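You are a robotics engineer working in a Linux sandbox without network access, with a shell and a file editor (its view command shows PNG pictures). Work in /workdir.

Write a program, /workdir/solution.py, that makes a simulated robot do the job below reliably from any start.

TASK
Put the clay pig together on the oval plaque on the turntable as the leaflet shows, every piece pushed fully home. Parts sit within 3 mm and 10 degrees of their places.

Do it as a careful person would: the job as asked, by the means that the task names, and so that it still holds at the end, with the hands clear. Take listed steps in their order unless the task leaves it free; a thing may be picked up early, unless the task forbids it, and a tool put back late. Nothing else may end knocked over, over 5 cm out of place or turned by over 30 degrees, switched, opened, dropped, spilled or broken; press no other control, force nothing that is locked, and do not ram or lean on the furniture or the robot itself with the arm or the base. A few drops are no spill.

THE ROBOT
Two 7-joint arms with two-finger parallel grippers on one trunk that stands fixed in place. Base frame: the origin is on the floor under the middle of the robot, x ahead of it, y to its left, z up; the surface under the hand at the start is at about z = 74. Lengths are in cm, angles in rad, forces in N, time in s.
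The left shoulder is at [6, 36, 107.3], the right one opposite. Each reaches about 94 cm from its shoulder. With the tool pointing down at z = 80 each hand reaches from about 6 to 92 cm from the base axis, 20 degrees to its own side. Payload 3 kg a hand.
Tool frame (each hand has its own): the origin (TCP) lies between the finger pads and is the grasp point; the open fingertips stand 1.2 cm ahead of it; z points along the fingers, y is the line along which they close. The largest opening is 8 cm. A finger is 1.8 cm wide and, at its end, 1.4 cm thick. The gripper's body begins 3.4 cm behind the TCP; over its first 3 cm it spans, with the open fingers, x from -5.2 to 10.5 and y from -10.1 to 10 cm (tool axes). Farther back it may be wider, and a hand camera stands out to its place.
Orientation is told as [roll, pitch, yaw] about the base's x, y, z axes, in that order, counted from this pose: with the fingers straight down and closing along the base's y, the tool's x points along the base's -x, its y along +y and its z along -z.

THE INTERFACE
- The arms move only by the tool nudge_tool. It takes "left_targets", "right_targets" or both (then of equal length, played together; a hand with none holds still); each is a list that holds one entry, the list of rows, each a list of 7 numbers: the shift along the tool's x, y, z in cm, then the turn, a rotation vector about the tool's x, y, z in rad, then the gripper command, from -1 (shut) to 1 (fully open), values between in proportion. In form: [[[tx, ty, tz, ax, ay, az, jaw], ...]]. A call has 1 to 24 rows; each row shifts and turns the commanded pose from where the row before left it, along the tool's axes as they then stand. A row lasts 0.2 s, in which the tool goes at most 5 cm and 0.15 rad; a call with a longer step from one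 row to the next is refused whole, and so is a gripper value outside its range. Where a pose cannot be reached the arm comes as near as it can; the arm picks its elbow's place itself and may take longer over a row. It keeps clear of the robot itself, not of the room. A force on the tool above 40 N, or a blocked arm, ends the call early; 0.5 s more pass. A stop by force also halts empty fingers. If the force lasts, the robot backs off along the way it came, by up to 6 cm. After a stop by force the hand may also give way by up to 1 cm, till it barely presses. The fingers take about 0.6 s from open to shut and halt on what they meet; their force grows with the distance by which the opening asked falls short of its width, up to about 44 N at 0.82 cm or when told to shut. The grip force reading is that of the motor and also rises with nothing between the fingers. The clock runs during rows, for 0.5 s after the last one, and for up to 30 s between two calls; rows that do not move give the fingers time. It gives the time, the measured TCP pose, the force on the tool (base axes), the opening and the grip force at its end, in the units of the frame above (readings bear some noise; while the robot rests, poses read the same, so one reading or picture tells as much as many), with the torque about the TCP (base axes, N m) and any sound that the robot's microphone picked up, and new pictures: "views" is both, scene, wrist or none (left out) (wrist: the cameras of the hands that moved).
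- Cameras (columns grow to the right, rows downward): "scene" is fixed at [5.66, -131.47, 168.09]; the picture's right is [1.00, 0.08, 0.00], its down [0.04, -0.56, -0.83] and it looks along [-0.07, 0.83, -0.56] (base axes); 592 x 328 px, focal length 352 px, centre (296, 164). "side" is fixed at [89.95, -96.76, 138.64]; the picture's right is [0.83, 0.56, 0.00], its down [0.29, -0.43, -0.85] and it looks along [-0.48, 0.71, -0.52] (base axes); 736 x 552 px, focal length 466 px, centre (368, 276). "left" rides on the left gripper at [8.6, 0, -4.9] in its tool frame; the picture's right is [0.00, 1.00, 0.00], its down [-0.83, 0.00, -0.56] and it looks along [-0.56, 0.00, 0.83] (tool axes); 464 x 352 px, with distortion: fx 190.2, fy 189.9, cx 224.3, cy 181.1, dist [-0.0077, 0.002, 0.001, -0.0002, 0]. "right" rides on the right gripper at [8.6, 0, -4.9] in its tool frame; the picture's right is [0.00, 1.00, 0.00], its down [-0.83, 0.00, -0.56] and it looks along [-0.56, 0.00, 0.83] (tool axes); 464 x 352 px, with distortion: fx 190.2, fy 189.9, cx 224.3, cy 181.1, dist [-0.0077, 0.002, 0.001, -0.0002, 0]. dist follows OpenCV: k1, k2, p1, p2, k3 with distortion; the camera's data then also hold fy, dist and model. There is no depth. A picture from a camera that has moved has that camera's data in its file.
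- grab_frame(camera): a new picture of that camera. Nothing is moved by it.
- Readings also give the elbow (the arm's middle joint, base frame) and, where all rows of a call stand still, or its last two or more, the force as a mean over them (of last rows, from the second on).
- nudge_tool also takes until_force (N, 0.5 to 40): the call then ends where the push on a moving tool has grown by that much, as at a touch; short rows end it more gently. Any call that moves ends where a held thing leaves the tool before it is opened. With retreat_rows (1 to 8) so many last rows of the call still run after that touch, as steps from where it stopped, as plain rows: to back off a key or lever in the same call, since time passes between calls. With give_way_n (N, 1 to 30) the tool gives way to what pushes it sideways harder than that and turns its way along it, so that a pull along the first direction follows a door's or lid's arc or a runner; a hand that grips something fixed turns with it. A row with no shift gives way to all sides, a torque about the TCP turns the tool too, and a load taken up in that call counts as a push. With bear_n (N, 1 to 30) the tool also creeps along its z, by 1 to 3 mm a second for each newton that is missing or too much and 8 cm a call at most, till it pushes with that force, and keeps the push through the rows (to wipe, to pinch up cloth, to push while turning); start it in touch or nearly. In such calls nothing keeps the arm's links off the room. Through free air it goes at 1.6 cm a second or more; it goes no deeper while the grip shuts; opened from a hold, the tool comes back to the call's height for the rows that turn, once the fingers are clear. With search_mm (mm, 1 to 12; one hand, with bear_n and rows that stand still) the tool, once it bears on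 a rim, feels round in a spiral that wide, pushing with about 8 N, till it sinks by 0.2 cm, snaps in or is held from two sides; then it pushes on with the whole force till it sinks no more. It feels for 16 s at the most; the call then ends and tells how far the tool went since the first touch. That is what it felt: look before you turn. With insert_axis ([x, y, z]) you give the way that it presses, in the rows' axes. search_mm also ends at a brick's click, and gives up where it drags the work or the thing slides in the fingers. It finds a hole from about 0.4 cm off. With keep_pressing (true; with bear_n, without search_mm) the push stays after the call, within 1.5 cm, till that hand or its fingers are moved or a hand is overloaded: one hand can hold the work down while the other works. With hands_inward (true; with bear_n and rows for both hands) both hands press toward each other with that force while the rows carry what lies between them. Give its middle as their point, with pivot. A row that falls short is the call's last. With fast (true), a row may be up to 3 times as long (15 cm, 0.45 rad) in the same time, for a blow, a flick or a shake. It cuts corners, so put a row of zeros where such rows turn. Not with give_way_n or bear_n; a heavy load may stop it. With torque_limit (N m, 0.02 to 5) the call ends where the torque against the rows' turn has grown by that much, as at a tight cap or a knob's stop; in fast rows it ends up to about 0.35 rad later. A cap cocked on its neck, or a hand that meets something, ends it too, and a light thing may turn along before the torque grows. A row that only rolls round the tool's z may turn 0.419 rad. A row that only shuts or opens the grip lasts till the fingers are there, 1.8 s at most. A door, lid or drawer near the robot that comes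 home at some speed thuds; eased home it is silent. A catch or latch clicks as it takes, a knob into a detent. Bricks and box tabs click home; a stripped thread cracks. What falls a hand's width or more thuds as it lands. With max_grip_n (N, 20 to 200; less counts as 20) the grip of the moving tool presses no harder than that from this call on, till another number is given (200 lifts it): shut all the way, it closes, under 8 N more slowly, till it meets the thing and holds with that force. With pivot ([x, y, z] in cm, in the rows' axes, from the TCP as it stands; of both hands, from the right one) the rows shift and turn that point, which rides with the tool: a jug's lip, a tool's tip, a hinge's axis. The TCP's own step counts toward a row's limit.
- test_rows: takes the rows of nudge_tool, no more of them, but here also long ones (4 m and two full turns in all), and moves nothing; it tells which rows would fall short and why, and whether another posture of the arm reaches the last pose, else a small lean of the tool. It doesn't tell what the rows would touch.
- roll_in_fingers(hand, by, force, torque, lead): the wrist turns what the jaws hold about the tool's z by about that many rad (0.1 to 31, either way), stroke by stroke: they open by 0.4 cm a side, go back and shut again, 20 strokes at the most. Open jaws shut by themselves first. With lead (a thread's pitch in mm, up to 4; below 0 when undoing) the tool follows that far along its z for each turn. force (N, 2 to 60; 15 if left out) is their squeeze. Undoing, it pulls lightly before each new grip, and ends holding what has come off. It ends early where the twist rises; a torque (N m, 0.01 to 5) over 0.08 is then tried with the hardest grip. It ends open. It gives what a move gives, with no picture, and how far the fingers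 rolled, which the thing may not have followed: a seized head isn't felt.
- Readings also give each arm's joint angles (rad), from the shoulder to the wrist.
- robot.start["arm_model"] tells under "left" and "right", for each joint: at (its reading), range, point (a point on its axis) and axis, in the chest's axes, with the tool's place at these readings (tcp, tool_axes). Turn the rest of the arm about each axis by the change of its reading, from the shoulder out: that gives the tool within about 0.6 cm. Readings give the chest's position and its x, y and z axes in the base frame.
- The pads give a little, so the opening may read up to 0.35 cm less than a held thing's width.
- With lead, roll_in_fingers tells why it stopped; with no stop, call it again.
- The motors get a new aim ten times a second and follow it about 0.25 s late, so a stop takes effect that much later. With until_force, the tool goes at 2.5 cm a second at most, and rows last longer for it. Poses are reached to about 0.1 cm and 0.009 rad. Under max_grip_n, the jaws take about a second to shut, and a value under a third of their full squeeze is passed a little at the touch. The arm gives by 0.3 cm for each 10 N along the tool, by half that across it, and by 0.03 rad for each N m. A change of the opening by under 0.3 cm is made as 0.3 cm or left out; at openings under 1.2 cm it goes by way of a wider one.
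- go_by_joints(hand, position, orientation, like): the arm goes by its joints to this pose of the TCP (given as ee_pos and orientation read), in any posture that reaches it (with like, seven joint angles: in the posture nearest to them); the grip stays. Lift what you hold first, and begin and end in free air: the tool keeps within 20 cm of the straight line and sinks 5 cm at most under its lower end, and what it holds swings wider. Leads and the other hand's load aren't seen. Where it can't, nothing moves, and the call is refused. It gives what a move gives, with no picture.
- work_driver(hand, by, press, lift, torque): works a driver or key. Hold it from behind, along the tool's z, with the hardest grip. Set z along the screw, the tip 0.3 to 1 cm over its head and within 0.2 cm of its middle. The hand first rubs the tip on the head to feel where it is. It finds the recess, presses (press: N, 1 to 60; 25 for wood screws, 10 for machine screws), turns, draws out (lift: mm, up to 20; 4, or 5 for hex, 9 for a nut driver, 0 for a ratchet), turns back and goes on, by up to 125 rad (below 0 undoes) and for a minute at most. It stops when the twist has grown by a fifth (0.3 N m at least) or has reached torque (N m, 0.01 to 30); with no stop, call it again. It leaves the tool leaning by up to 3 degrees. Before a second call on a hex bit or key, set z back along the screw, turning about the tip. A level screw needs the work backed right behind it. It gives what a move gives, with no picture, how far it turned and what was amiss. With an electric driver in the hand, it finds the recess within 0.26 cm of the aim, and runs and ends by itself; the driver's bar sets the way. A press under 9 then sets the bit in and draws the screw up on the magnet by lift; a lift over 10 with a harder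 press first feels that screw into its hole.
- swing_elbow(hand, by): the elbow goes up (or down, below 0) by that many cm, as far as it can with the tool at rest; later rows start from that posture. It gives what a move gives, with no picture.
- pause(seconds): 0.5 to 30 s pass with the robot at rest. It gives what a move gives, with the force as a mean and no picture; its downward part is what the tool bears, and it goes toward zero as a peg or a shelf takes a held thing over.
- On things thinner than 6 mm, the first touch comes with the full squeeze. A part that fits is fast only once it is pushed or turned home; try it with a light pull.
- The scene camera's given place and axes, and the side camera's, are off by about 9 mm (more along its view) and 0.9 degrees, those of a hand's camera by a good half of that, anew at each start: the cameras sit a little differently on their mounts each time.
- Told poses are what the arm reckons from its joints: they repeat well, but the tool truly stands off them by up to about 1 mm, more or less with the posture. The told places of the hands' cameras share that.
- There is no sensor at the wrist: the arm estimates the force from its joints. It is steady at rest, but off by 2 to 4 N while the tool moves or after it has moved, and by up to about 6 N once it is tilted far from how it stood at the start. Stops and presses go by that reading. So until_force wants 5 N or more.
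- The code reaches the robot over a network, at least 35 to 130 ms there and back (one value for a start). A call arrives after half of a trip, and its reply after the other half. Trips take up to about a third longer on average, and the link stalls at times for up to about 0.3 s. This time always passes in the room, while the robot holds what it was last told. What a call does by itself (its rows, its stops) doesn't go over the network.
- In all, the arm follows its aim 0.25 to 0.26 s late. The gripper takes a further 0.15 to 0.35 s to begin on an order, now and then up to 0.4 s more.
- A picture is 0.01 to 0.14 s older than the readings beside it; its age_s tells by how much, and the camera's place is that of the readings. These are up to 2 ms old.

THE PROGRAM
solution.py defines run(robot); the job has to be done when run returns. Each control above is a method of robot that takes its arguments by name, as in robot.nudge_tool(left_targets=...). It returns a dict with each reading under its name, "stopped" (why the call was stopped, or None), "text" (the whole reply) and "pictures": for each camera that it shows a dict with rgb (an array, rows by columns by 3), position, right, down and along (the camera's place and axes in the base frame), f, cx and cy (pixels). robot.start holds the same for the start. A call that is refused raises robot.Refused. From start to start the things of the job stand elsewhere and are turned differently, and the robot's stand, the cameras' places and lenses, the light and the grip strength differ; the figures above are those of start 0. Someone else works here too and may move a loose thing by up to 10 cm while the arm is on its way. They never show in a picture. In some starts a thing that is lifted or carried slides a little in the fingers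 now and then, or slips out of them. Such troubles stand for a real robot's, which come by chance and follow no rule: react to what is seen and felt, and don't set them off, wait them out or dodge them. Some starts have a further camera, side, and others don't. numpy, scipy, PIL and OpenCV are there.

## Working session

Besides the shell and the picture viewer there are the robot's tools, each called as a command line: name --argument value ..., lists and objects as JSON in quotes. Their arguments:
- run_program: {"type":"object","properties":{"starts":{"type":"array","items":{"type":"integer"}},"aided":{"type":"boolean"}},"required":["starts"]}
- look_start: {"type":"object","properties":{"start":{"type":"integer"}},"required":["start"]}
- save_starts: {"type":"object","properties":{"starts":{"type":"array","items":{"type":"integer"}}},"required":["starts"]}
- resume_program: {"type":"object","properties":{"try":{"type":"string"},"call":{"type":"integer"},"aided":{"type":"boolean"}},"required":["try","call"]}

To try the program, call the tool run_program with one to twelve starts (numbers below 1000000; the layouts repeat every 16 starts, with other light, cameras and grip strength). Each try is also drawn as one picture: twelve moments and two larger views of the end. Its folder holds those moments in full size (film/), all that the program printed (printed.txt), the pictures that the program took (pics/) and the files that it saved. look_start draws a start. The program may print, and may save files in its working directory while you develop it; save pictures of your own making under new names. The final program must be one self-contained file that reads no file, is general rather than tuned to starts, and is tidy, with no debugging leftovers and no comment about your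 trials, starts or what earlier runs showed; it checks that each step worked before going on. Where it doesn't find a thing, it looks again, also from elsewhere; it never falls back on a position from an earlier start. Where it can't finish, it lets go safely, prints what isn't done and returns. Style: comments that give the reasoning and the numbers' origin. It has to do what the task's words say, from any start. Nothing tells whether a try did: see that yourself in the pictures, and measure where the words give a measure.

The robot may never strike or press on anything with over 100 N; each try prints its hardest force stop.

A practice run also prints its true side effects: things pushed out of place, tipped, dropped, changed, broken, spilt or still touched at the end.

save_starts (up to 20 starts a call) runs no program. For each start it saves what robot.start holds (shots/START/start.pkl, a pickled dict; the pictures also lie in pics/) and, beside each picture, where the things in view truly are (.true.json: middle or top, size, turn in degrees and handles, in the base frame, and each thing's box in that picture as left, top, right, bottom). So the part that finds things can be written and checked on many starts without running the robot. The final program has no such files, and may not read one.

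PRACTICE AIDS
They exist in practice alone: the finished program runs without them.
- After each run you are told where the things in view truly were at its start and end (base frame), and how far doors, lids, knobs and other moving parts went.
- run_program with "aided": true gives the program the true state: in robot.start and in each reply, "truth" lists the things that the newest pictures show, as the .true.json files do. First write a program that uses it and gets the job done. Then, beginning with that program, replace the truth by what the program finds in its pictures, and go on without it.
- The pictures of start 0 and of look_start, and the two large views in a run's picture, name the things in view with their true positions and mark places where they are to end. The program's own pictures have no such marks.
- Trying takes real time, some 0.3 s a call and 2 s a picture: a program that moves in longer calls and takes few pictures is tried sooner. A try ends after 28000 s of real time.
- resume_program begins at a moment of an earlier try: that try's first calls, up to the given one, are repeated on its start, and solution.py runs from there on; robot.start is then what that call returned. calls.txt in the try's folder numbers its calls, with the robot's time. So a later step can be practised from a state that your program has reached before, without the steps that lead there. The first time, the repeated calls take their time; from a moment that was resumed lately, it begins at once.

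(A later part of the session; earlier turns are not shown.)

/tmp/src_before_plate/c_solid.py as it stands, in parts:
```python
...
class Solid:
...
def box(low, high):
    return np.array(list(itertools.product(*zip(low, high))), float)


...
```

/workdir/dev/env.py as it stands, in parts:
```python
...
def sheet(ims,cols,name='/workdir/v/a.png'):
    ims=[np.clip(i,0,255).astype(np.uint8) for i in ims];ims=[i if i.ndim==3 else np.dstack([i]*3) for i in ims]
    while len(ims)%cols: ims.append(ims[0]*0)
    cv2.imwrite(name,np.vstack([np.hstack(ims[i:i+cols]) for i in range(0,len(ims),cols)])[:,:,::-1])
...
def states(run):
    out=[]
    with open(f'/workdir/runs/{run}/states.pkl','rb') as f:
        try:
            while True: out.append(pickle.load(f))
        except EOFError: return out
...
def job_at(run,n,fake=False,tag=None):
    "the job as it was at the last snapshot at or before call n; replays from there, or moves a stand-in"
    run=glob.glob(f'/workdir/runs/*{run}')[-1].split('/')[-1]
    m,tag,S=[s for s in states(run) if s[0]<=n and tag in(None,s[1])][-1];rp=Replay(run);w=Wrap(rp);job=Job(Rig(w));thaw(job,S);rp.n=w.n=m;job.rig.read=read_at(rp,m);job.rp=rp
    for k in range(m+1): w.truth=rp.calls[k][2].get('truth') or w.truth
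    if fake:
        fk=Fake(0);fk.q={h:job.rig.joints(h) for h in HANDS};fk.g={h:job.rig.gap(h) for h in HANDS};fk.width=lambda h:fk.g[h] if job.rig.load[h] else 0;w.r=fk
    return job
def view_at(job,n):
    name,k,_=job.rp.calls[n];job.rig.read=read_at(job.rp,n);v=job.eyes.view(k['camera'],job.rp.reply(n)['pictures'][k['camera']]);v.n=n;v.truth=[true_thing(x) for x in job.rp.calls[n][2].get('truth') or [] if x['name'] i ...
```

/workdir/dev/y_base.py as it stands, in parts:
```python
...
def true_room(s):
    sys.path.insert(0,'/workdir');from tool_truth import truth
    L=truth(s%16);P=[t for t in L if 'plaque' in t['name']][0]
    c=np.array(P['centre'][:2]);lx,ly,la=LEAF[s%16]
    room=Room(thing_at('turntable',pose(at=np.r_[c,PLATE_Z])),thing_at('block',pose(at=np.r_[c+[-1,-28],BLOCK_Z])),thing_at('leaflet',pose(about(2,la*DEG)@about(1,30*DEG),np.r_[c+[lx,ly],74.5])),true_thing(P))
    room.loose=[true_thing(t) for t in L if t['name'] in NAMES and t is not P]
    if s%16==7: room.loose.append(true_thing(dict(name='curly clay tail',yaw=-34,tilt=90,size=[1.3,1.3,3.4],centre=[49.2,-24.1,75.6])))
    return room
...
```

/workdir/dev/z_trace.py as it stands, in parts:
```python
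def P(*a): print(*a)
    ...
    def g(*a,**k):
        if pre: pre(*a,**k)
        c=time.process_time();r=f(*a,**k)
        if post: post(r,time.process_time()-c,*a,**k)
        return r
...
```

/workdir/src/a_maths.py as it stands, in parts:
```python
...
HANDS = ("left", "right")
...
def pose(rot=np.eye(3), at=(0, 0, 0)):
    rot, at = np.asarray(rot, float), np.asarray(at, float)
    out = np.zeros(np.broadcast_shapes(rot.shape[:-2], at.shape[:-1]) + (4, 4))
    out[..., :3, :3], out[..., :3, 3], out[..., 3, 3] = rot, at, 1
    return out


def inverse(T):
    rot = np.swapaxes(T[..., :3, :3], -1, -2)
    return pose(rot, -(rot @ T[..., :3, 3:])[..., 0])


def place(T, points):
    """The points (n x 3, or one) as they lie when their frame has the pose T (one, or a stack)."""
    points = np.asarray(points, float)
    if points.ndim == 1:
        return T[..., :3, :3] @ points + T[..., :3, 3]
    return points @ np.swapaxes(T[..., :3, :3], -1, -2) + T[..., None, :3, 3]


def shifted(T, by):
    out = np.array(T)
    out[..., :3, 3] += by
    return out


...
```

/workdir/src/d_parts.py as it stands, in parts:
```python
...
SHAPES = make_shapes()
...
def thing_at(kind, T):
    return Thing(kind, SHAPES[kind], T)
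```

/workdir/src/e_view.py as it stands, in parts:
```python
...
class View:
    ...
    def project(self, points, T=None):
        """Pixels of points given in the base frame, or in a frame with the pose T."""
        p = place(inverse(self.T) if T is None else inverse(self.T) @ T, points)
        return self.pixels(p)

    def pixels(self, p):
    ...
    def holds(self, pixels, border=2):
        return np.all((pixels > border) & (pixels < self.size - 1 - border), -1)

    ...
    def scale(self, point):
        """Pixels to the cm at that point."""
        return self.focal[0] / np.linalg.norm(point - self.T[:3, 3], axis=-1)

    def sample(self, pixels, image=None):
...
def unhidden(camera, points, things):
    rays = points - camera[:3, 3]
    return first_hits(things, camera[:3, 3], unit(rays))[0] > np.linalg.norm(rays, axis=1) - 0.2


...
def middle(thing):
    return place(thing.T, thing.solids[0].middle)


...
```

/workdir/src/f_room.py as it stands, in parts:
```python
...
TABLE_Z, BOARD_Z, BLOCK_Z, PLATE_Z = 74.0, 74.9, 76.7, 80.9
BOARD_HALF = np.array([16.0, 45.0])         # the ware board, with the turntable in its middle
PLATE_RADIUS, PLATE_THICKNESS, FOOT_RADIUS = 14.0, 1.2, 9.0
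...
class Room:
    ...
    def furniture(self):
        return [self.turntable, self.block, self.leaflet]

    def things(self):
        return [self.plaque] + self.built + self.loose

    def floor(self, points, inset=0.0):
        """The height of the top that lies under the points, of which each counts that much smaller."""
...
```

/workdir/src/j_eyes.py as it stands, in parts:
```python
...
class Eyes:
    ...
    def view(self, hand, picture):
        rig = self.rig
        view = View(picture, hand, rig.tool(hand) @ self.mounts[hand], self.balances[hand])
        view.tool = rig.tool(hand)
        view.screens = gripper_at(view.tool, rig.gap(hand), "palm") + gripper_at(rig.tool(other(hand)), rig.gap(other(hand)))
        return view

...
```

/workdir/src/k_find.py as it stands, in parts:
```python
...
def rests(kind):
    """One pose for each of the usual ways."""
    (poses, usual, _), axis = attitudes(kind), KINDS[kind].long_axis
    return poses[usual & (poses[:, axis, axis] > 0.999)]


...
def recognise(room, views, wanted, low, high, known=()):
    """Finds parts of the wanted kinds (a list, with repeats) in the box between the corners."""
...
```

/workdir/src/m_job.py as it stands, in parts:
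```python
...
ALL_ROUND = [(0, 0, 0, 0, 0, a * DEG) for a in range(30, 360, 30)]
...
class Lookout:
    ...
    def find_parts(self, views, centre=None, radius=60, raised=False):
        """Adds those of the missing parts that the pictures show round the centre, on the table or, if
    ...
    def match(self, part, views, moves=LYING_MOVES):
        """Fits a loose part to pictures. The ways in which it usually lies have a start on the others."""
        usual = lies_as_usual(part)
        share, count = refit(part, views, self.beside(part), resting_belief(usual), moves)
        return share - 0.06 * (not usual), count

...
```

```bash
cd /workdir && export OPENBLAS_NUM_THREADS=1 && ./lg 028_start95 346 523 -v | grep "until_force\|plan_shift" | cut -c1-130 | head -24; cat > /tmp/t.py <<'EOF'
exec(open('/workdir/dev/env.py').read())
job=job_at('028_start95',338,tag='advance');room=job.room;rig=job.rig
V=[view_at(job,n) for n in range(338,358) if job.rp.calls[n][0]=='grab_frame']
c=[p for p in room.loose if p.kind=='collar'][0];job.match(c,V[:2]);P(room.centre,len(V))
SHAPES['board']=[Solid(box((-16,-45,74),(16,45,74.9)),'wood')]
b=thing_at('board',pose(at=np.r_[room.centre,0]))
ims=[]
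for v in V[:4]:
    im=np.clip(v.rgb,0,255).astype(np.uint8).copy()
    for z in(74.9,):
        for u in v.project(np.c_[np.full(40,room.centre[0]-16),np.linspace(0,25,40),np.full(40,z)]): cv2.circle(im,tuple((u*8).round().astype(int)),6,(0,255,0),-1,cv2.LINE_AA,3)
    ims.append(im)
sheet(ims,2)
EOF
python3 /tmp/t.py
```

```text
#350 514.9 l nudge 6r [-0.86 0 5.43] j5.8 {'until_force': 8} -> [42.56, 12.46, 76.01] F[0.8, -0.6, 2.6] M[0.08, 0.2, 0.07] g5.73/0
plan_shift 2.1s left collar c27.5 w4.2 op5.8 pick el81/az-1/cam-1 c1.0 seat el36/az179/cam179 c0.6
#367 538.1 l nudge 6r [2.46 0 4.92] j5.8 {'until_force': 8} -> [42.61, 12.47, 75.99] F[-0.9, -2.0, 2.0] M[0.03, -0.09, 0.13] g5.73
plan_shift 2.3s left collar c27.6 w4.2 op5.8 pick el81/az-1/cam-1 c1.0 seat el36/az179/cam179 c0.6
#384 561.4 l nudge 6r [2.46 -0 4.92] j5.8 {'until_force': 8} -> [42.54, 12.5, 75.97] F[-0.4, -1.2, 2.4] M[0.01, 0.01, 0.1] g5.73/0
plan_shift 2.2s left collar c28.1 w4.2 op5.8 pick el81/az-1/cam-1 c1.1 seat el36/az179/cam179 c0.7
#401 584.3 l nudge 6r [2.46 0 4.92] j5.8 {'until_force': 8} -> [42.54, 12.5, 75.97] F[0.8, -0.1, 0.3] M[0.02, 0.0, 0.16] g5.73/0.1
plan_shift 2.3s left collar c27.5 w4.2 op5.8 pick el81/az-1/cam-1 c1.0 seat el36/az179/cam179 c0.5
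#418 608.5 l nudge 6r [2.46 0 4.92] j5.8 {'until_force': 8} -> [42.45, 12.56, 75.92] F[0.5, -0.4, 2.6] M[0.06, 0.08, 0.27] g5.73/0
plan_shift 2.2s left collar c27.4 w4.2 op5.8 pick el81/az-1/cam-1 c1.0 seat el36/az-121/cam-121 c0.7
#435 631.5 l nudge 6r [2.46 0 4.92] j5.8 {'until_force': 8} -> [42.45, 12.54, 75.94] F[-0.5, 0.7, 1.1] M[-0.3, 0.1, 0.02] g5.73/0.
plan_shift 2.0s left collar c27.7 w4.2 op5.8 pick el81/az-0/cam-0 c1.1 seat el36/az180/cam180 c0.5
#452 654.5 l nudge 6r [2.46 0 4.92] j5.8 {'until_force': 8} -> [42.51, 12.52, 75.49] F[-0.6, -0.9, 1.4] M[0.02, 0.34, 0.33] g5.73/
plan_shift 2.2s left collar c27.4 w4.2 op5.8 pick el81/az-1/cam-1 c1.0 seat el36/az179/cam179 c0.5
#471 681.4 l nudge 6r [2.46 0 4.92] j5.8 {'until_force': 8} -> [42.45, 12.54, 75.91] F[-0.8, -0.7, 1.5] M[0.05, 0.08, 0.02] g5.73/
plan_shift 2.1s left collar c27.3 w4.2 op5.8 pick el81/az-1/cam-1 c1.0 seat el36/az179/cam179 c0.6
#488 704.5 l nudge 6r [2.46 0 4.92] j5.8 {'until_force': 8} -> [42.48, 12.52, 75.93] F[0.5, -0.9, 1.6] M[-0.06, 0.15, 0.06] g5.73/
plan_shift 1.9s left collar c27.3 w4.2 op5.8 pick el81/az-1/cam-1 c1.0 seat el36/az179/cam179 c0.5
#505 727.1 l nudge 6r [2.46 0 4.92] j5.8 {'until_force': 8} -> [42.48, 12.54, 75.8] F[0.8, 0.3, 0.1] M[-0.13, 0.22, 0.03] g5.77/0.
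plan_shift 2.1s left collar c27.9 w4.2 op5.8 pick el81/az-0/cam-0 c1.1 seat el36/az180/cam180 c0.5
#522 750.0 l nudge 6r [2.46 -0 4.92] j5.8 {'until_force': 8} -> [42.51, 12.51, 75.36] F[-6.6, -1.1, 2.2] M[0.08, 0.26, 0.4] g5.73/
[60.11  5.  ] 5
```

View /workdir/v/a.png

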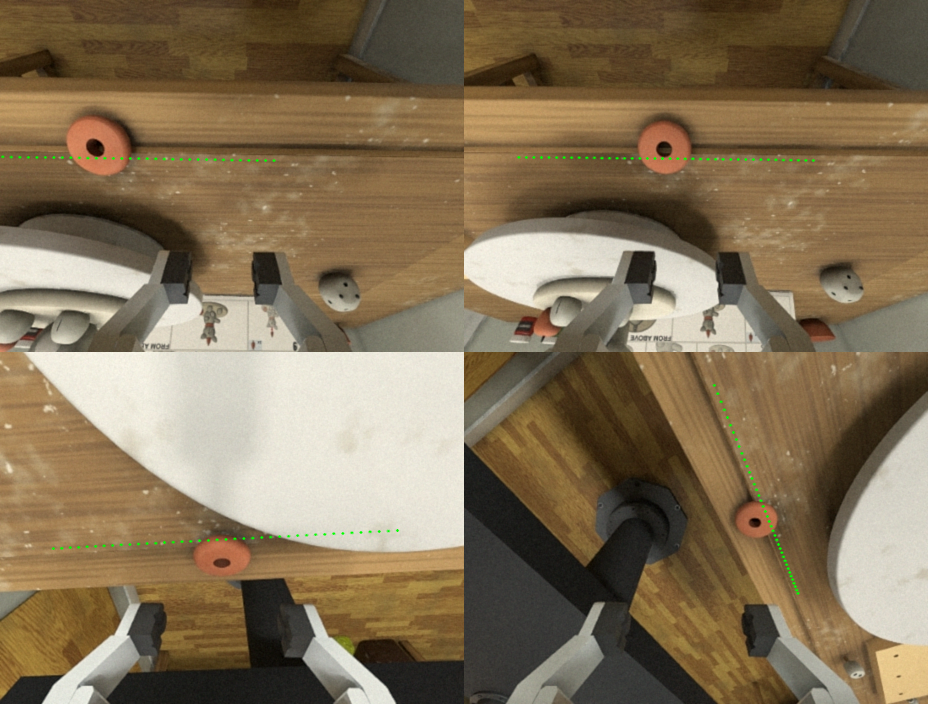

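```bash
cd /workdir && export OPENBLAS_NUM_THREADS=1; cat > /tmp/t.py <<'EOF'
exec(open('/workdir/dev/env.py').read())
ims=[]
for run in['028_start95','028_start80','028_start82','028_start85','028_start86','028_start93']:
    job=job_at(run,45,tag='advance');room=job.room;n0=job.rig.robot.n
    V=[view_at(job,n) for n in range(1,n0+1) if job.rp.calls[n][0]=='grab_frame'];c=room.centre
    xs=np.arange(-22,22,.1);ys=np.arange(-50,50,.1);G=np.stack(np.meshgrid(xs,ys,indexing='ij'),-1);Pw=np.dstack([G+c,np.full(G.shape[:2],74.9)])
    acc=np.zeros(G.shape[:2]+(3,));best=np.zeros(G.shape[:2])
    for v in V:
        q=place(inverse(v.T),Pw);uv=v.pixels(q);ok=v.holds(uv,3)&(q[...,2]>3)&(uv[...,1]<230);w=ok/np.linalg.norm(q,axis=-1)**2
        s=v.sample(uv);m=w>best;acc[m]=s[m];best[m]=w[m]
    im=np.clip(acc*1.3,0,255).astype(np.uint8)
    for x in(-16,16): im[int(round((x+22)*10)),::8]=(0,255,0)
    for y in(-45,45): im[::8,int(round((y+50)*10))]=(0,255,0)
    ims.append(np.vstack([im[30:100],im[345:410]]))
sheet(ims,1)
EOF
python3 /tmp/t.py
```

```text
(no output)
```

View /workdir/v/a.png

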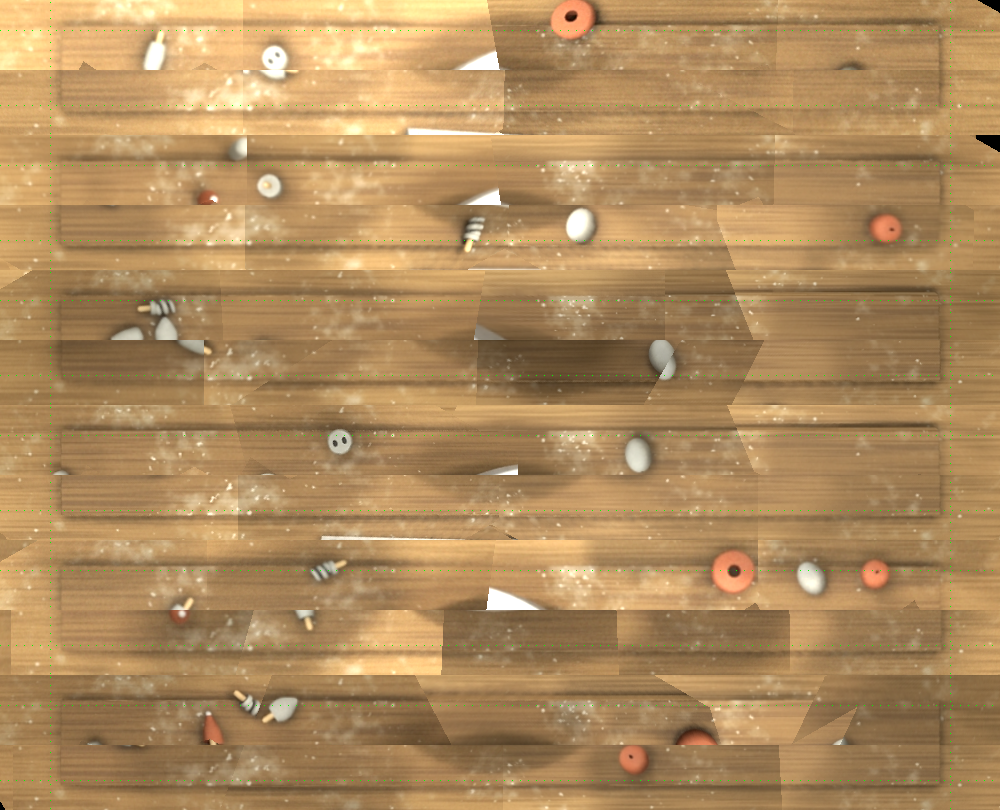

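```bash
cd /workdir && export OPENBLAS_NUM_THREADS=1 && cat > /tmp/t.py <<'EOF'
exec(open('/workdir/dev/env.py').read())
R=collections.defaultdict(list);d=np.arange(-1.6,1.61,.1)
for run in['028_start95','028_start80','028_start82','028_start85','028_start86','028_start93','028_start89','028_start83']:
    job=job_at(run,45,tag='advance');room=job.room;n0=job.rig.robot.n
    V=[view_at(job,n) for n in range(1,n0+1) if job.rp.calls[n][0]=='grab_frame'];c=room.centre
    for name,ax,s,h,span in(('front',0,-1,16,40),('back',0,1,16,40),('right',1,-1,45,14),('left',1,1,45,14)):
        for t in np.arange(-span,span,2):
            Pw=np.zeros((len(d),3));Pw[:,ax]=s*(h+d);Pw[:,1-ax]=t;Pw[:,:2]+=c;Pw[:,2]=74.9
            for v in V:
                q=place(inverse(v.T),Pw);uv=v.pixels(q)
                if v.holds(uv,3).all() and uv[:,1].max()<230 and q[:,2].min()>3 and np.linalg.norm(q[0])<30 and (v.T[ax,3]-Pw[0,ax])*s<0 and unhidden(v.T,Pw[[0,-1]],room.furniture()+room.things()).all():
                    l=np.log(v.sample(uv).mean(1)+6);R[name].append(l-l[:4].mean())
for k,v in R.items():
    p=np.median(v,0);g=np.diff(p);P(k,len(v),'steepest fall at',(d[g.argmin()]+.05).round(2),(p*100).round().astype(int)[::2])
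EOF
python3 /tmp/t.py; sed -n '/^def recognise/,/^def /p' src/k_find.py; grep -n "^def \|^class " src/k_find.py
```

```text
front 588 steepest fall at 0.45 [ 0  0 -2 -1 -1  0  2  1  0  2 -1 -6 -2  2  6  7  8]
back 463 steepest fall at 0.45 [ 0  0  1  2  0  2  2  3  4  2  1 -1  0  4  5  9 10]
right 323 steepest fall at -1.15 [ 0  0 -1 -7 -5 -1  2  5  7  8 10 10 11 12 12 13 13]
left 269 steepest fall at -1.15 [ 0  0 -1 -8 -5  1  5  8 10 11 12 13 13 13 13 13 13]
def recognise(room, views, wanted, low, high, known=()):
    """Finds parts of the wanted kinds (a list, with repeats) in the box between the corners."""
    share, found = carve(room, views, low, high, known), []
    for channel, colour in enumerate(("clay", "red")):
        kinds = [kind for kind in dict.fromkeys(wanted) if SHAPES[kind][0].colour == colour]
        filled = step((share[..., channel] - 0.62) / 0.15)
        smooth = ndimage.gaussian_filter(filled, 0.45 / VOXEL)
        spots = low + VOXEL * np.argwhere(smooth > 0.25)
        heights = (smooth + 0.3 * ndimage.distance_transform_edt(smooth > 0.5, VOXEL))[smooth > 0.25]
        heights *= spots[:, 2] < room.floor(spots, -1) + 3.1        # no part has its middle higher
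        while kinds and np.any(heights > 0.25):
            seed = spots[heights.argmax()]
            heights[np.linalg.norm(spots - seed, axis=1) < 1.0] = 0
            rough = [guess for kind in kinds for guess in guesses(room, kind, filled, low, seed)]
            large = any(KINDS[thing.kind].width > 4 for _, thing, _ in rough)
            patches = patches_at(room, views, seed, 4.6 if large else 3.6, known) if rough else []
            tried = try_shapes(room, rough, patches) if patches else []
            if tried:
                best = max(tried, key=lambda candidate: candidate.score)
                heights[explained(spots, best.thing, best.views)] = 0
                found += tried
    if not found:
        return []
    rows = [[candidate.thing.kind == kind for candidate in found] for kind in KINDS]
    rows += [[candidate is a or candidate is b for candidate in found] for a, b in itertools.combinations(found, 2)
             if SHAPES[a.thing.kind][0].colour == SHAPES[b.thing.kind][0].colour
             and np.linalg.norm(middle(a.thing) - middle(b.thing)) < 10 and max(a.overlap(b), b.overlap(a)) > 0.4]
    limits = [wanted.count(kind) for kind in KINDS] + [1] * (len(rows) - len(KINDS))
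    chosen = optimize.milp([-candidate.score for candidate in found], integrality=1, bounds=optimize.Bounds(0, 1),
                           constraints=optimize.LinearConstraint(np.array(rows, float), ub=limits)).x
    return [candidate.thing for candidate, taken in zip(found, chosen) if taken > 0.5]
9:def part_likeness(rgb, ground):
18:def backdrop(room, view, pixels, known, raised):
32:def carve(room, views, low, high, known=()):
51:class Patch:
94:def patches_at(room, views, centre, radius, known=(), most=5):
100:def verdict(thing, patches):
109:def attitudes(kind):
126:def rests(kind):
132:def guesses(room, kind, filled, low, seed, most=3):
148:def lies_as_usual(thing):
154:def resting_belief(usual):
158:def turn_to_marks(thing, views, any_way):
176:def nostrils(snout, view, others):
209:def read_nostrils(snout, views, others):
217:def read_cleft(trotter, views, others):
234:def tokens(thing):
240:def read_tokens(thing, views, others):
255:def silhouette(thing, view):
259:def explained(spots, thing, views):
270:class Candidate:
281:def try_shapes(room, rough, patches):
298:def recognise(room, views, wanted, low, high, known=()):
```

```bash
cd /workdir && sed -i 's/^BOARD_HALF = np.array(\[16.0, 45.0\])/BOARD_HALF = np.array([16.5, 44.0])/' src/f_room.py && sed -n '1,157p;255,297p' src/k_find.py
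```

```text
# ----------------------------------------------------------------------------------------------
# Telling the loose parts. The pictures carve out the space that is filled with something of a
# part's colour; shapes are tried on each lump, fitted to the edges and judged by their pixels; and
# the kit's list decides between them.
# ----------------------------------------------------------------------------------------------
VOXEL = 0.3


def part_likeness(rgb, ground):
    """How much pixels look like clay and like the red parts. Dust on the wood is half as grey. Plate and
    plaque are nearly as grey as the clay, the one 0.05 cooler and the other 0.05 warmer: ground tells their
    warmth, where they lie behind."""
    _, warmth, redness = tones(rgb)
    red = step((redness - 0.14) / 0.05)
    return step((0.31 - warmth) / 0.07) * step((np.abs(warmth - ground) - 0.027) / 0.012) * (1 - red), red


def backdrop(room, view, pixels, known, raised):
    """For each pixel: how far the sight is free, or zero if a part would not stand out there; the colour
    of the thing behind; and its warmth if it is the plate's or plaque's top and raised parts are sought."""
    eye, rays = view.T[:3, 3], view.rays(pixels)
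    far, behind = first_hits(view.screens + room.furniture() + [room.plaque] + room.built + list(known), eye, rays)
    far, ground = np.minimum(far, 200), np.full(len(rays), 9.0)
    plain = np.isin(behind, ("", "wood")) & room.meets_table(eye, rays)
    for colour, height in (("white", PLATE_Z), ("cream", PLATE_Z + PLAQUE_TOP)):
        top = (behind == colour) & (np.abs(eye[2] + far * rays[:, 2] - height) < 0.1)
        if raised and top.any():
            ground[top], plain[top] = np.median(tones(view.sample(pixels[top]))[1]), True
    return far * plain, behind, ground


def carve(room, views, low, high, known=()):
    """For each voxel of the box between the corners how surely it is clay and how surely red."""
    axes = [np.arange(a, b, VOXEL) for a, b in zip(low, high)]
    points = grid(*axes).astype(np.float32)
    alive = np.flatnonzero(room.on_table(points) & (room.distance(points) > -0.3))
    sums = np.zeros((len(points), 4), np.float32)           # clay, red, weight, and pictures
    for view in views:
        sight, _, ground = backdrop(room, view, view.coarse_pixels(), known, low[2] > BLOCK_Z)
        maps = np.dstack([*part_likeness(view.rgb, view.spread_least(ground)), view.spread_least(sight)])
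        pixels, far = view.project(points[alive]), np.linalg.norm(points[alive] - view.T[:3, 3], axis=1)
        clay, red, free = view.sample(pixels, maps.astype(np.float32)).T
        seen = view.holds(pixels) & (free > far)
        sums[alive] += np.c_[clay, red, np.ones(len(far)), far / 25] * (seen * 25 / far)[:, None]
        alive = alive[sums[alive, 2] - sums[alive, :2].sum(1) < 0.9 + 0.3 * sums[alive, 2]]
    share = np.zeros((len(points), 2), np.float32)
    share[alive] = sums[alive, :2] / np.maximum(sums[alive, 2:3], 0.8) * (sums[alive, 3:] > 1.5)
    return share.reshape(*map(len, axes), 2)


class Patch:
    """The pixels of a picture round a spot, with their votes for each colour against bare wood."""

    def __init__(self, room, view, centre, radius, known=()):
        self.view, self.eye, scale = view, view.T[:3, 3], view.scale(centre)
        rim = view.project(centre + ball(0, radius))
        stride = max(1.0, scale / 11)
        columns, rows = (np.arange(a, b, stride) for a, b in zip(np.maximum(rim.min(0), 1),
                                                                 np.minimum(rim.max(0), view.size - 2)))
        self.weight = 0
        if min(len(rows), len(columns)) < 5 or place(inverse(view.T), centre)[2] < 3:
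            return
        pixels = grid(rows, columns)[:, ::-1]
        rays, rgb = view.rays(pixels), view.sample(pixels)
        sight, behind, ground = backdrop(room, view, pixels, known, centre[2] > PLATE_Z)
        off = np.linalg.norm(np.cross(centre - self.eye, rays), axis=1)
        clear = (sight > np.linalg.norm(centre - self.eye) - 1) & (off < radius)
        light, warmth, redness = tones(rgb)
        clay, red = part_likeness(rgb, ground)
        table = clear & (behind == "") & (warmth > 0.45)
        bright = step((light - np.median(light[table] if table.any() else light) - 0.16) / 0.07)
        dowel = np.where(behind == "", bright * (1 - clay - red), looks_like("wood", light, warmth, redness))
        size = int(scale / stride) | 1
        spot = cv2.morphologyEx(light.reshape(len(rows), -1).astype(np.float32), cv2.MORPH_BLACKHAT,
                                cv2.getStructuringElement(cv2.MORPH_ELLIPSE, (size, size))).ravel()
        dark = step((spot - 0.35) / 0.12)
        # Dowels and holes are small, but they tell which way a part points: they count double.
        votes = {"clay": 2 * clay - 1 - 0.5 * dark * clay, "red": 2 * red - 1, "white": clay - 0.3,
                 "wood": 2 * (dowel - 0.25) * (behind != "wood") - clay - red,
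                 "dark": 3 * np.maximum(dark, 0.5 * (1 - clay - red)) - 1}
        area = (stride * np.linalg.norm(centre - self.eye) / view.focal[0]) ** 2 * (rays @ view.T[:3, 2]) ** 3
        self.rays, self.area = rays[clear], area[clear]
        self.votes = {colour: vote[clear] * self.area for colour, vote in votes.items()}
        self.share = self.area.sum() / (np.pi * radius ** 2)
        self.weight = min(scale, 14) ** 2 * (self.area[off[clear] < 1.0].sum() > 0.6)

    def judge(self, thing):
        """The votes that the thing gets, its area in sight and its whole area, in square cm."""
        colours = first_hits([thing], self.eye, self.rays)[1]
        return np.array([sum(vote[colours == colour].sum() for colour, vote in self.votes.items()),
                         self.area[colours != ""].sum()])


def patches_at(room, views, centre, radius, known=(), most=5):
    near = sorted((view for view in views if view.holds(view.project(centre), -10)), key=lambda v: -v.scale(centre))
    patches = [patch for patch in (Patch(room, view, centre, radius, known) for view in near[:most + 2]) if patch.weight]
    return sorted(patches, key=lambda patch: -patch.weight * patch.share)[:most]


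def verdict(thing, patches):
    """The votes for the thing as a mean over the patches, and as a share of all that it could get."""
    weights = np.array([patch.weight for patch in patches])
    votes, areas = np.array([patch.judge(thing) for patch in patches]).T
    whole = np.minimum(np.array([patch.share for patch in patches]) + 0.25, 1)
    return weights @ votes / (weights @ whole), weights @ votes / max(weights @ areas, 1e-6)


@functools.cache
def attitudes(kind):
    """Ways in which the kind may lie, as poses with its middle over the origin and its lowest point
    at z = 0; which of them are usual; and points inside it and in a shell round it."""
    size, solids = KINDS[kind], [solid for solid in SHAPES[kind] if solid.colour != "dark"]
    tilts = sorted({0, 30, 60, 90, 120, 150, 180} | set(size.tilts))
    rolls = (0, 45, 90, 135) if size.width != size.depth else (0,)
    yaw, tilt, roll = np.array([(yaw, tilt, roll) for tilt in tilts for roll in rolls for yaw in range(0, 360, 15)
                                if 0 < tilt < 180 or (roll == 0 and yaw < (180 if len(rolls) > 1 else 1))]).T
    rot = about(2, yaw * DEG) @ about(size.long_axis, tilt * DEG) @ about(2, roll * DEG)
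    at = -rot @ solids[0].middle
    at[:, 2] = -(rot[:, 2] @ np.concatenate([solid.points for solid in solids]).T).min(1)
    points = np.random.default_rng(0).uniform(-1, 1, (2500, 3)) * (solids[0].radius + 0.6) + solids[0].middle
    depth = solids[0].outside(points)
    probes = np.r_[points[depth < -0.1][:40], points[(depth > 0.15) & (depth < 0.6)][:40]]
    return pose(rot, at), np.isin(tilt, size.tilts) & (roll == 0), probes


def rests(kind):
    """One pose for each of the usual ways."""
    (poses, usual, _), axis = attitudes(kind), KINDS[kind].long_axis
    return poses[usual & (poses[:, axis, axis] > 0.999)]


def guesses(room, kind, filled, low, seed, most=3):
    """The best few ways, with axes well apart, to lay the kind into the filled voxels at the seed."""
    poses, usual, probes = attitudes(kind)
    floors = np.unique([room.floor(seed, inset) for inset in (-1.2, 0, 1.2)])
    shifts = grid(*[np.arange(-2, 3) * VOXEL] * 2, floors) + [*seed[:2], 0]
    strides = np.array(filled.strides) // filled.itemsize
    offsets, bases = ((np.rint(p / VOXEL) @ strides).astype(np.int32) for p in (place(poses, probes), shifts - low))
    match = np.stack([filled.take(offsets + base, mode="clip") @ np.repeat([0.025, -0.01], 40) for base in bases], 1)
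    score, out = match.max(1) + 0.1 * usual, []
    while len(out) < most and score.max() > max([0.3] + [best - 0.2 for best, _, _ in out]):
        i = score.argmax()
        out.append((score[i], thing_at(kind, shifted(poses[i], shifts[match[i].argmax()])), usual[i]))
        score[(angle_between(poses[:, :3, 2], poses[i, :3, 2]) < 50 * DEG) & (usual <= usual[i])] = 0
    return out


def lies_as_usual(thing):
    size, up = KINDS[thing.kind], thing.T[2, :3]
    return (min(abs(np.arccos(np.clip(up[2], -1, 1)) / DEG - np.array(size.tilts))) < 3
            and (size.width == size.depth or abs(up[size.long_axis]) < 0.05))


def resting_belief(usual):
    return belief((0.5, 0.5, 0.004), (0.003, 0.003, 0.3)) if usual else belief((0.5, 0.5, 0.1), 0.2)


def silhouette(thing, view):
    return cv2.convexHull(view.project(thing.solids[0].points, thing.T).astype(np.float32))


def explained(spots, thing, views):
    """Which of the spots lie before, in or behind the thing in most of the pictures."""
    count = np.zeros(len(spots))
    for view in views:
        mask, ring = np.zeros(view.size[::-1], np.uint8), silhouette(thing, view).round().astype(np.int32)
        cv2.polylines(cv2.fillConvexPoly(mask, ring, 1), [ring], True, 1, int(0.7 * view.scale(middle(thing))) + 1)
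        count += view.sample(view.project(spots), mask)
    return count > 0.55 * len(views)


@dataclass
class Candidate:
    thing: Thing
    score: float
    views: list

    def overlap(self, second):
        """The share of its pixels that the second one claims as well."""
        rings = [(silhouette(self.thing, view), silhouette(second.thing, view)) for view in self.views]
        return np.mean([cv2.intersectConvexConvex(a, b)[0] / max(cv2.contourArea(a), 1) for a, b in rings])


def try_shapes(room, rough, patches):
    """Fits the rough guesses at one spot, and returns the best candidate of each kind."""
    views, best, others = [patch.view for patch in patches], {}, [room.turntable, room.block, room.plaque] + room.built
    for _, thing, usual in sorted(rough, key=lambda guess: -guess[0] * guess[1].solids[0].radius):
        if np.pi * thing.solids[0].radius ** 2 < 0.5 * max([0] + [found.score for found in best.values()]):
            continue
        fit([thing], views, others, [resting_belief(usual)], (4, 2))
        if thing.kind in ("body", "head", "snout") or (thing.kind in ("trotter", "apple") and not usual):
            turn_to_marks(thing, views, not usual and thing.kind != "snout")
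            fit([thing], views, others, [resting_belief(usual)], (2.5, 1.5))
        score, quality = verdict(thing, patches)
        score *= 1 if usual else 0.95
        if quality > 0.3 * KINDS[thing.kind].fill and (thing.kind not in best or score > best[thing.kind].score):
            best[thing.kind] = Candidate(thing, score, views)
    return list(best.values())
```

```bash
cd /workdir && export OPENBLAS_NUM_THREADS=1 && cat > dev/t_rec.py <<'EOF'
# t_rec GLOB : recognition on recorded surveys; the scores of ear, tail and arm at each such part
exec(open('/workdir/dev/env.py').read())
log=[];t0=try_shapes
def try_shapes(*a):
    r=t0(*a);log.append(r);return r
for d in sorted(sum([glob.glob('/workdir/runs/'+g) for g in sys.argv[1:]],[])):
    run=d.split('/')[-1];S=[s for s in states(run) if s[1]=='advance']
    job=job_at(run,S[1][0],tag='advance');n0=job.rig.robot.n;V=[view_at(job,n) for n in range(1,n0+1) if job.rp.calls[n][0]=='grab_frame']
    job.rig.read=job.rp.start;V=[job.eyes.view(h,job.rp.start['pictures'][h]) for h in HANDS]+V
    T=true_room(int(run.split('start')[1])).loose;job.room.loose=[];log.clear();job.find_parts(V);bad=[];out=[]
    for t in T:
        p=min(job.room.loose,key=lambda p:np.linalg.norm(middle(p)-middle(t)))
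        if p.kind!=t.kind or np.linalg.norm(middle(p)-middle(t))>1.5: bad.append(f'{t.kind}->{p.kind}')
        if t.kind in('ear','tail'):
            c=[c for r in log for c in r if np.linalg.norm(middle(c.thing)-middle(t))<1.5];sc=lambda k:max([x.score for x in c if x.thing.kind==k]+[0])
            out.append(f"{t.kind[0]}:{sc('ear'):.2f}/{sc('tail'):.2f}")
    P(run,bad,*out)
EOF
(python3 dev/t_rec.py '028_*' '025_*' > /tmp/r1.txt 2>&1 &) ; python3 dev/t_rec.py '027_*' '024_*' > /tmp/r2.txt 2>&1; sleep 5; cat /tmp/r1.txt /tmp/r2.txt | cut -c1-150
```

```text
025_start64 [] e:4.38/2.76 e:4.20/2.38 t:1.56/2.65
025_start65 [] e:4.20/2.33 e:4.41/2.61 t:2.12/2.55
025_start68 [] e:2.64/2.27 e:1.13/0.86 t:1.23/2.27
025_start75 [] e:2.70/2.19 e:2.67/2.35 t:0.00/2.00
025_start78 [] e:4.86/2.88 e:4.07/3.31 t:1.93/2.31
025_start79 [] e:2.73/2.06 e:4.07/3.28 t:1.57/2.32
028_start80 [] e:3.10/3.28 e:4.30/2.40 t:0.90/2.06
028_start82 [] e:3.91/3.36 e:3.62/2.42 t:1.37/2.35
028_start83 [] e:2.91/2.33 e:4.02/2.99 t:2.26/2.56
028_start85 [] e:5.25/4.14 e:2.61/2.14 t:1.45/1.96
028_start86 [] e:4.30/2.34 e:3.92/2.57 t:2.00/2.07
028_start87 [] e:2.77/2.31 e:3.31/2.33 t:1.65/2.67
028_start88 [] e:2.51/3.41 e:3.10/3.32 t:0.99/1.97
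028_start89 [] e:3.73/2.26 e:4.61/3.36 t:1.11/1.46
028_start91 [] e:3.81/2.08 e:3.06/3.16 t:0.00/2.08
028_start93 ['ear->snout', 'snout->ear'] e:2.72/1.92 e:2.57/2.08 t:1.94/2.09
028_start94 [] e:4.47/2.45 e:3.53/2.14 t:2.19/1.91
028_start95 ['ear->tail', 'tail->ear'] e:2.73/3.08 e:4.28/3.27 t:2.21/1.67
024_start48 [] e:3.15/3.10 e:4.04/3.19 t:0.87/1.85
024_start54 [] e:4.65/2.47 e:3.19/2.32 t:2.02/2.46
024_start58 [] e:3.19/2.35 e:4.21/2.49 t:2.09/2.46
024_start59 [] e:4.26/2.25 e:3.96/2.57 t:1.02/2.20
024_start60 [] e:1.06/1.01 e:2.83/2.28 t:1.67/1.97
024_start61 ['ear->snout', 'snout->ear'] e:2.92/2.10 e:2.79/2.15 t:1.68/2.54
024_start62 [] e:3.17/2.06 e:4.30/3.21 t:1.86/1.50
024_start63 [] e:2.90/2.95 e:4.05/3.27 t:1.87/2.32
027_start66 [] e:4.54/3.31 e:3.95/3.44 t:1.50/2.51
027_start67 [] e:2.39/3.16 e:4.28/2.56 t:1.55/2.42
027_start69 [] e:3.52/3.04 e:2.83/2.19 t:1.65/2.00
027_start70 [] e:4.43/2.48 e:2.99/2.25 t:1.63/1.42
027_start71 [] e:2.69/2.25 e:4.68/2.33 t:2.22/2.49
027_start72 [] e:4.62/3.45 e:2.71/2.34 t:0.93/1.86
027_start73 [] e:3.82/2.40 e:4.27/2.49 t:1.07/1.53
027_start74 [] e:3.71/2.49 e:4.00/2.47 t:1.96/2.42
027_start76 [] e:1.25/1.09 e:2.64/2.32 t:2.13/2.36
027_start77 ['ear->snout', 'snout->ear'] e:2.41/1.93 e:2.75/2.04 t:1.32/1.98
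027_start81 [] e:4.39/2.39 e:4.47/2.12 t:2.05/2.45
027_start84 [] e:4.48/2.37 e:1.20/0.92 t:1.66/1.96
```

```bash
cd /workdir && export OPENBLAS_NUM_THREADS=1 && cat > dev/t_kind.py <<'EOF'
# t_kind GLOB : at each inspection of a dowelled clay part, its share as each kind
exec(open('/workdir/dev/env.py').read())
import re
K=('ear','tail','arm','snout')
for d in sorted(sum([glob.glob('/workdir/runs/'+g) for g in sys.argv[1:]],[])):
    run=d.split('/')[-1];n=0;I=[];cur=None;step0=0
    for l in open(d+'/log.txt'):
        s=l.strip()
        if s[:1]=='#': n=int(s[1:].split()[0])
        elif s.startswith('== '): step0=int(s.split()[5])
        elif s.startswith('-- inspect'): cur=(step0,n,s.split("'")[1])
        elif cur and s.startswith(('confirm','Step')):
            if cur[2] in K: I.append((*cur,n))
            cur=None
    for a,n0,kind,n1 in I:
        job=job_at(run,a,tag='advance');V=[view_at(job,m) for m in range(n0+1,n1+1) if job.rp.calls[m][0]=='grab_frame']
        if len(V)<2: continue
        c=[p for p in job.room.loose if p.kind==kind];p=max(c,key=lambda p:min(v.scale(middle(p))*v.holds(v.project(middle(p))) for v in V[:2]));s0=job.match(p,V[:2])[0]
        tr=[t for v in V for t in v.truth if np.linalg.norm(middle(t)-middle(p))<1.6];tk=min(tr,key=lambda t:np.linalg.norm(middle(t)-middle(p))).kind if tr else '?'
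        if s0>.66 and tk==kind: P(run[:3],run[9:],a,kind,tk,f'{s0:.2f} sure');continue
        out=[];job.room.loose.remove(p);c=time.process_time()
        for k in K:
            R=recognise(job.room,V,[k],middle(p)-(4,4,3),middle(p)+4,list(job.room.loose))+[thing_at(k,shifted(T,np.r_[middle(p)[:2],job.room.floor(middle(p))])) for T in rests(k)]
            out.append(f'{k}:{max(job.match(r,V,ALL_ROUND)[0] for r in R):.2f}')
        P(run[:3],run[9:],a,kind,tk,f'{s0:.2f} v{len(V)}',*out,f'{time.process_time()-c:.0f}s')
EOF
(timeout 550 python3 -u dev/t_kind.py '028_start8*' > /tmp/r1.txt 2>&1 &) ; timeout 550 python3 -u dev/t_kind.py '028_start9*' '027_start7*' '024_start61' > /tmp/r2.txt 2>&1; sleep 20; cat /tmp/r1.txt /tmp/r2.txt | grep -c sure;  cat /tmp/r1.txt /tmp/r2.txt | grep -v sure | cut -c1-150 | awk '!($4==$5 && seen[$2 $4]++>1)'
```

```text
72
028 80 419 tail tail 0.58 v3 ear:0.37 tail:0.65 arm:0.32 snout:0.32 11s
028 80 572 snout snout 0.23 v2 ear:0.25 tail:0.30 arm:0.34 snout:0.43 7s
028 80 586 snout snout 0.50 v4 ear:0.35 tail:0.29 arm:0.36 snout:0.49 13s
028 82 566 ear ear 0.59 v2 ear:0.60 tail:0.39 arm:0.31 snout:0.31 7s
028 82 584 ear ear 0.59 v2 ear:0.59 tail:0.36 arm:0.35 snout:0.29 7s
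028 83 506 ear ear 0.51 v2 ear:0.52 tail:0.44 arm:0.33 snout:0.21 4s
028 85 257 arm arm 0.55 v3 ear:0.34 tail:0.40 arm:0.72 snout:0.29 9s
028 85 257 arm arm 0.52 v2 ear:0.43 tail:0.42 arm:0.68 snout:0.35 7s
028 85 499 ear ear 0.34 v3 ear:0.65 tail:0.48 arm:0.36 snout:0.26 7s
028 85 499 ear ear 0.38 v2 ear:0.72 tail:0.47 arm:0.34 snout:0.24 7s
028 86 333 tail tail 0.58 v2 ear:0.34 tail:0.57 arm:0.25 snout:0.31 8s
028 86 521 ear ear 0.53 v2 ear:0.56 tail:0.41 arm:0.31 snout:0.24 7s
028 86 539 ear ear 0.52 v2 ear:0.51 tail:0.42 arm:0.40 snout:0.22 8s
028 87 220 arm arm 0.49 v2 ear:0.46 tail:0.50 arm:0.49 snout:0.34 5s
028 87 380 tail tail 0.60 v3 ear:0.53 tail:0.61 arm:0.48 snout:0.38 11s
028 87 391 tail tail 0.65 v3 ear:0.50 tail:0.60 arm:0.43 snout:0.34 10s
028 87 425 tail ? 0.01 v3 ear:0.07 tail:0.06 arm:0.04 snout:0.05 6s
028 87 594 tail ear 0.34 v3 ear:0.77 tail:0.43 arm:0.29 snout:0.30 9s
028 87 641 tail ear 0.44 v3 ear:0.75 tail:0.42 arm:0.31 snout:0.25 7s
028 88 438 tail ear 0.51 v2 ear:0.87 tail:0.47 arm:0.32 snout:0.26 7s
028 88 458 tail ear 0.53 v2 ear:0.78 tail:0.46 arm:0.36 snout:0.28 7s
028 88 482 tail ear 0.53 v3 ear:0.72 tail:0.45 arm:0.44 snout:0.30 9s
028 88 501 tail ear 0.47 v3 ear:0.79 tail:0.46 arm:0.43 snout:0.30 8s
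028 88 529 tail ear 0.52 v3 ear:0.84 tail:0.48 arm:0.42 snout:0.30 9s
028 88 557 tail ear 0.51 v3 ear:0.82 tail:0.48 arm:0.43 snout:0.29 9s
028 88 633 tail tail 0.63 v2 ear:0.51 tail:0.63 arm:0.30 snout:0.35 9s
028 89 214 arm arm 0.58 v2 ear:0.34 tail:0.37 arm:0.59 snout:0.27 8s
028 89 367 tail tail 0.53 v2 ear:0.50 tail:0.52 arm:0.45 snout:0.31 7s
024 61 241 arm arm 0.59 v2 ear:0.46 tail:0.47 arm:0.61 snout:0.31 8s
024 61 440 snout ear 0.22 v4 ear:0.37 tail:0.36 arm:0.30 snout:0.21 16s
024 61 458 snout snout 0.50 v3 ear:0.54 tail:0.37 arm:0.34 snout:0.44 10s
027 70 273 arm arm 0.45 v2 ear:0.38 tail:0.49 arm:0.46 snout:0.20 7s
027 70 349 tail tail 0.64 v2 ear:0.32 tail:0.63 arm:0.28 snout:0.29 8s
027 70 532 ear ear 0.62 v2 ear:0.62 tail:0.43 arm:0.32 snout:0.29 7s
027 71 391 tail tail 0.41 v2 ear:0.34 tail:0.42 arm:0.20 snout:0.21 7s
027 71 526 ear ear 0.26 v3 ear:0.82 tail:0.44 arm:0.33 snout:0.26 10s
027 72 345 tail tail 0.15 v2 ear:0.36 tail:0.62 arm:0.28 snout:0.23 8s
027 72 451 tail tail 0.52 v2 ear:0.43 tail:0.52 arm:0.35 snout:0.22 7s
027 72 528 snout ? 0.00 v2 ear:0.37 tail:0.49 arm:0.01 snout:0.01 7s
027 72 566 snout snout 0.49 v4 ear:0.36 tail:0.34 arm:0.36 snout:0.60 13s
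027 73 290 arm arm 0.47 v2 ear:0.44 tail:0.38 arm:0.40 snout:0.29 4s
027 73 290 arm arm 0.56 v2 ear:0.33 tail:0.33 arm:0.56 snout:0.27 7s
027 73 446 tail tail 0.53 v2 ear:0.50 tail:0.53 arm:0.47 snout:0.22 8s
027 73 564 snout snout 0.66 v2 ear:0.28 tail:0.33 arm:0.40 snout:0.63 8s
027 74 226 arm arm 0.64 v2 ear:0.34 tail:0.42 arm:0.64 snout:0.26 7s
027 74 226 arm arm 0.62 v2 ear:0.40 tail:0.54 arm:0.62 snout:0.20 7s
027 74 355 tail tail 0.64 v2 ear:0.41 tail:0.64 arm:0.22 snout:0.29 8s
027 76 333 tail tail 0.62 v2 ear:0.32 tail:0.62 arm:0.30 snout:0.18 7s
027 76 354 tail tail 0.45 v2 ear:0.40 tail:0.41 arm:0.17 snout:0.26 7s
027 76 434 snout snout 0.50 v2 ear:0.34 tail:0.29 arm:0.29 snout:0.71 8s
027 76 485 ear ear 0.33 v3 ear:0.74 tail:0.44 arm:0.31 snout:0.24 7s
027 76 485 ear ear 0.33 v2 ear:0.75 tail:0.43 arm:0.33 snout:0.23 7s
027 77 209 arm arm 0.53 v2 ear:0.51 tail:0.60 arm:0.51 snout:0.30 8s
027 77 323 tail tail 0.59 v2 ear:0.34 tail:0.56 arm:0.43 snout:0.22 7s
027 77 403 snout ear 0.26 v4 ear:0.33 tail:0.34 arm:0.32 snout:0.21 14s
027 77 421 snout snout 0.49 v3 ear:0.48 tail:0.35 arm:0.42 snout:0.46 10s
027 77 440 snout snout 0.21 v2 ear:0.39 tail:0.29 arm:0.47 snout:0.77 6s
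027 77 475 snout ? 0.18 v2 ear:0.32 tail:0.34 arm:0.37 snout:0.50 7s
028 91 366 arm apple 0.22 v4 ear:0.22 tail:0.24 arm:0.49 snout:0.33 14s
028 91 512 arm arm 0.50 v3 ear:0.24 tail:0.21 arm:0.49 snout:0.22 7s
028 93 201 arm arm 0.53 v2 ear:0.53 tail:0.53 arm:0.52 snout:0.30 8s
028 93 320 tail tail 0.61 v2 ear:0.41 tail:0.61 arm:0.36 snout:0.31 7s
028 93 406 snout ear 0.21 v3 ear:0.33 tail:0.39 arm:0.37 snout:0.21 10s
028 93 421 snout snout 0.41 v3 ear:0.38 tail:0.30 arm:0.39 snout:0.47 10s
028 93 477 snout snout 0.20 v2 ear:0.30 tail:0.36 arm:0.29 snout:0.82 6s
028 94 262 arm arm 0.58 v2 ear:0.32 tail:0.39 arm:0.59 snout:0.31 7s
028 94 341 tail tail 0.63 v2 ear:0.33 tail:0.63 arm:0.32 snout:0.27 6s
028 94 478 ear ear 0.00 v2 ear:0.00 tail:0.00 arm:0.00 snout:0.00 4s
```

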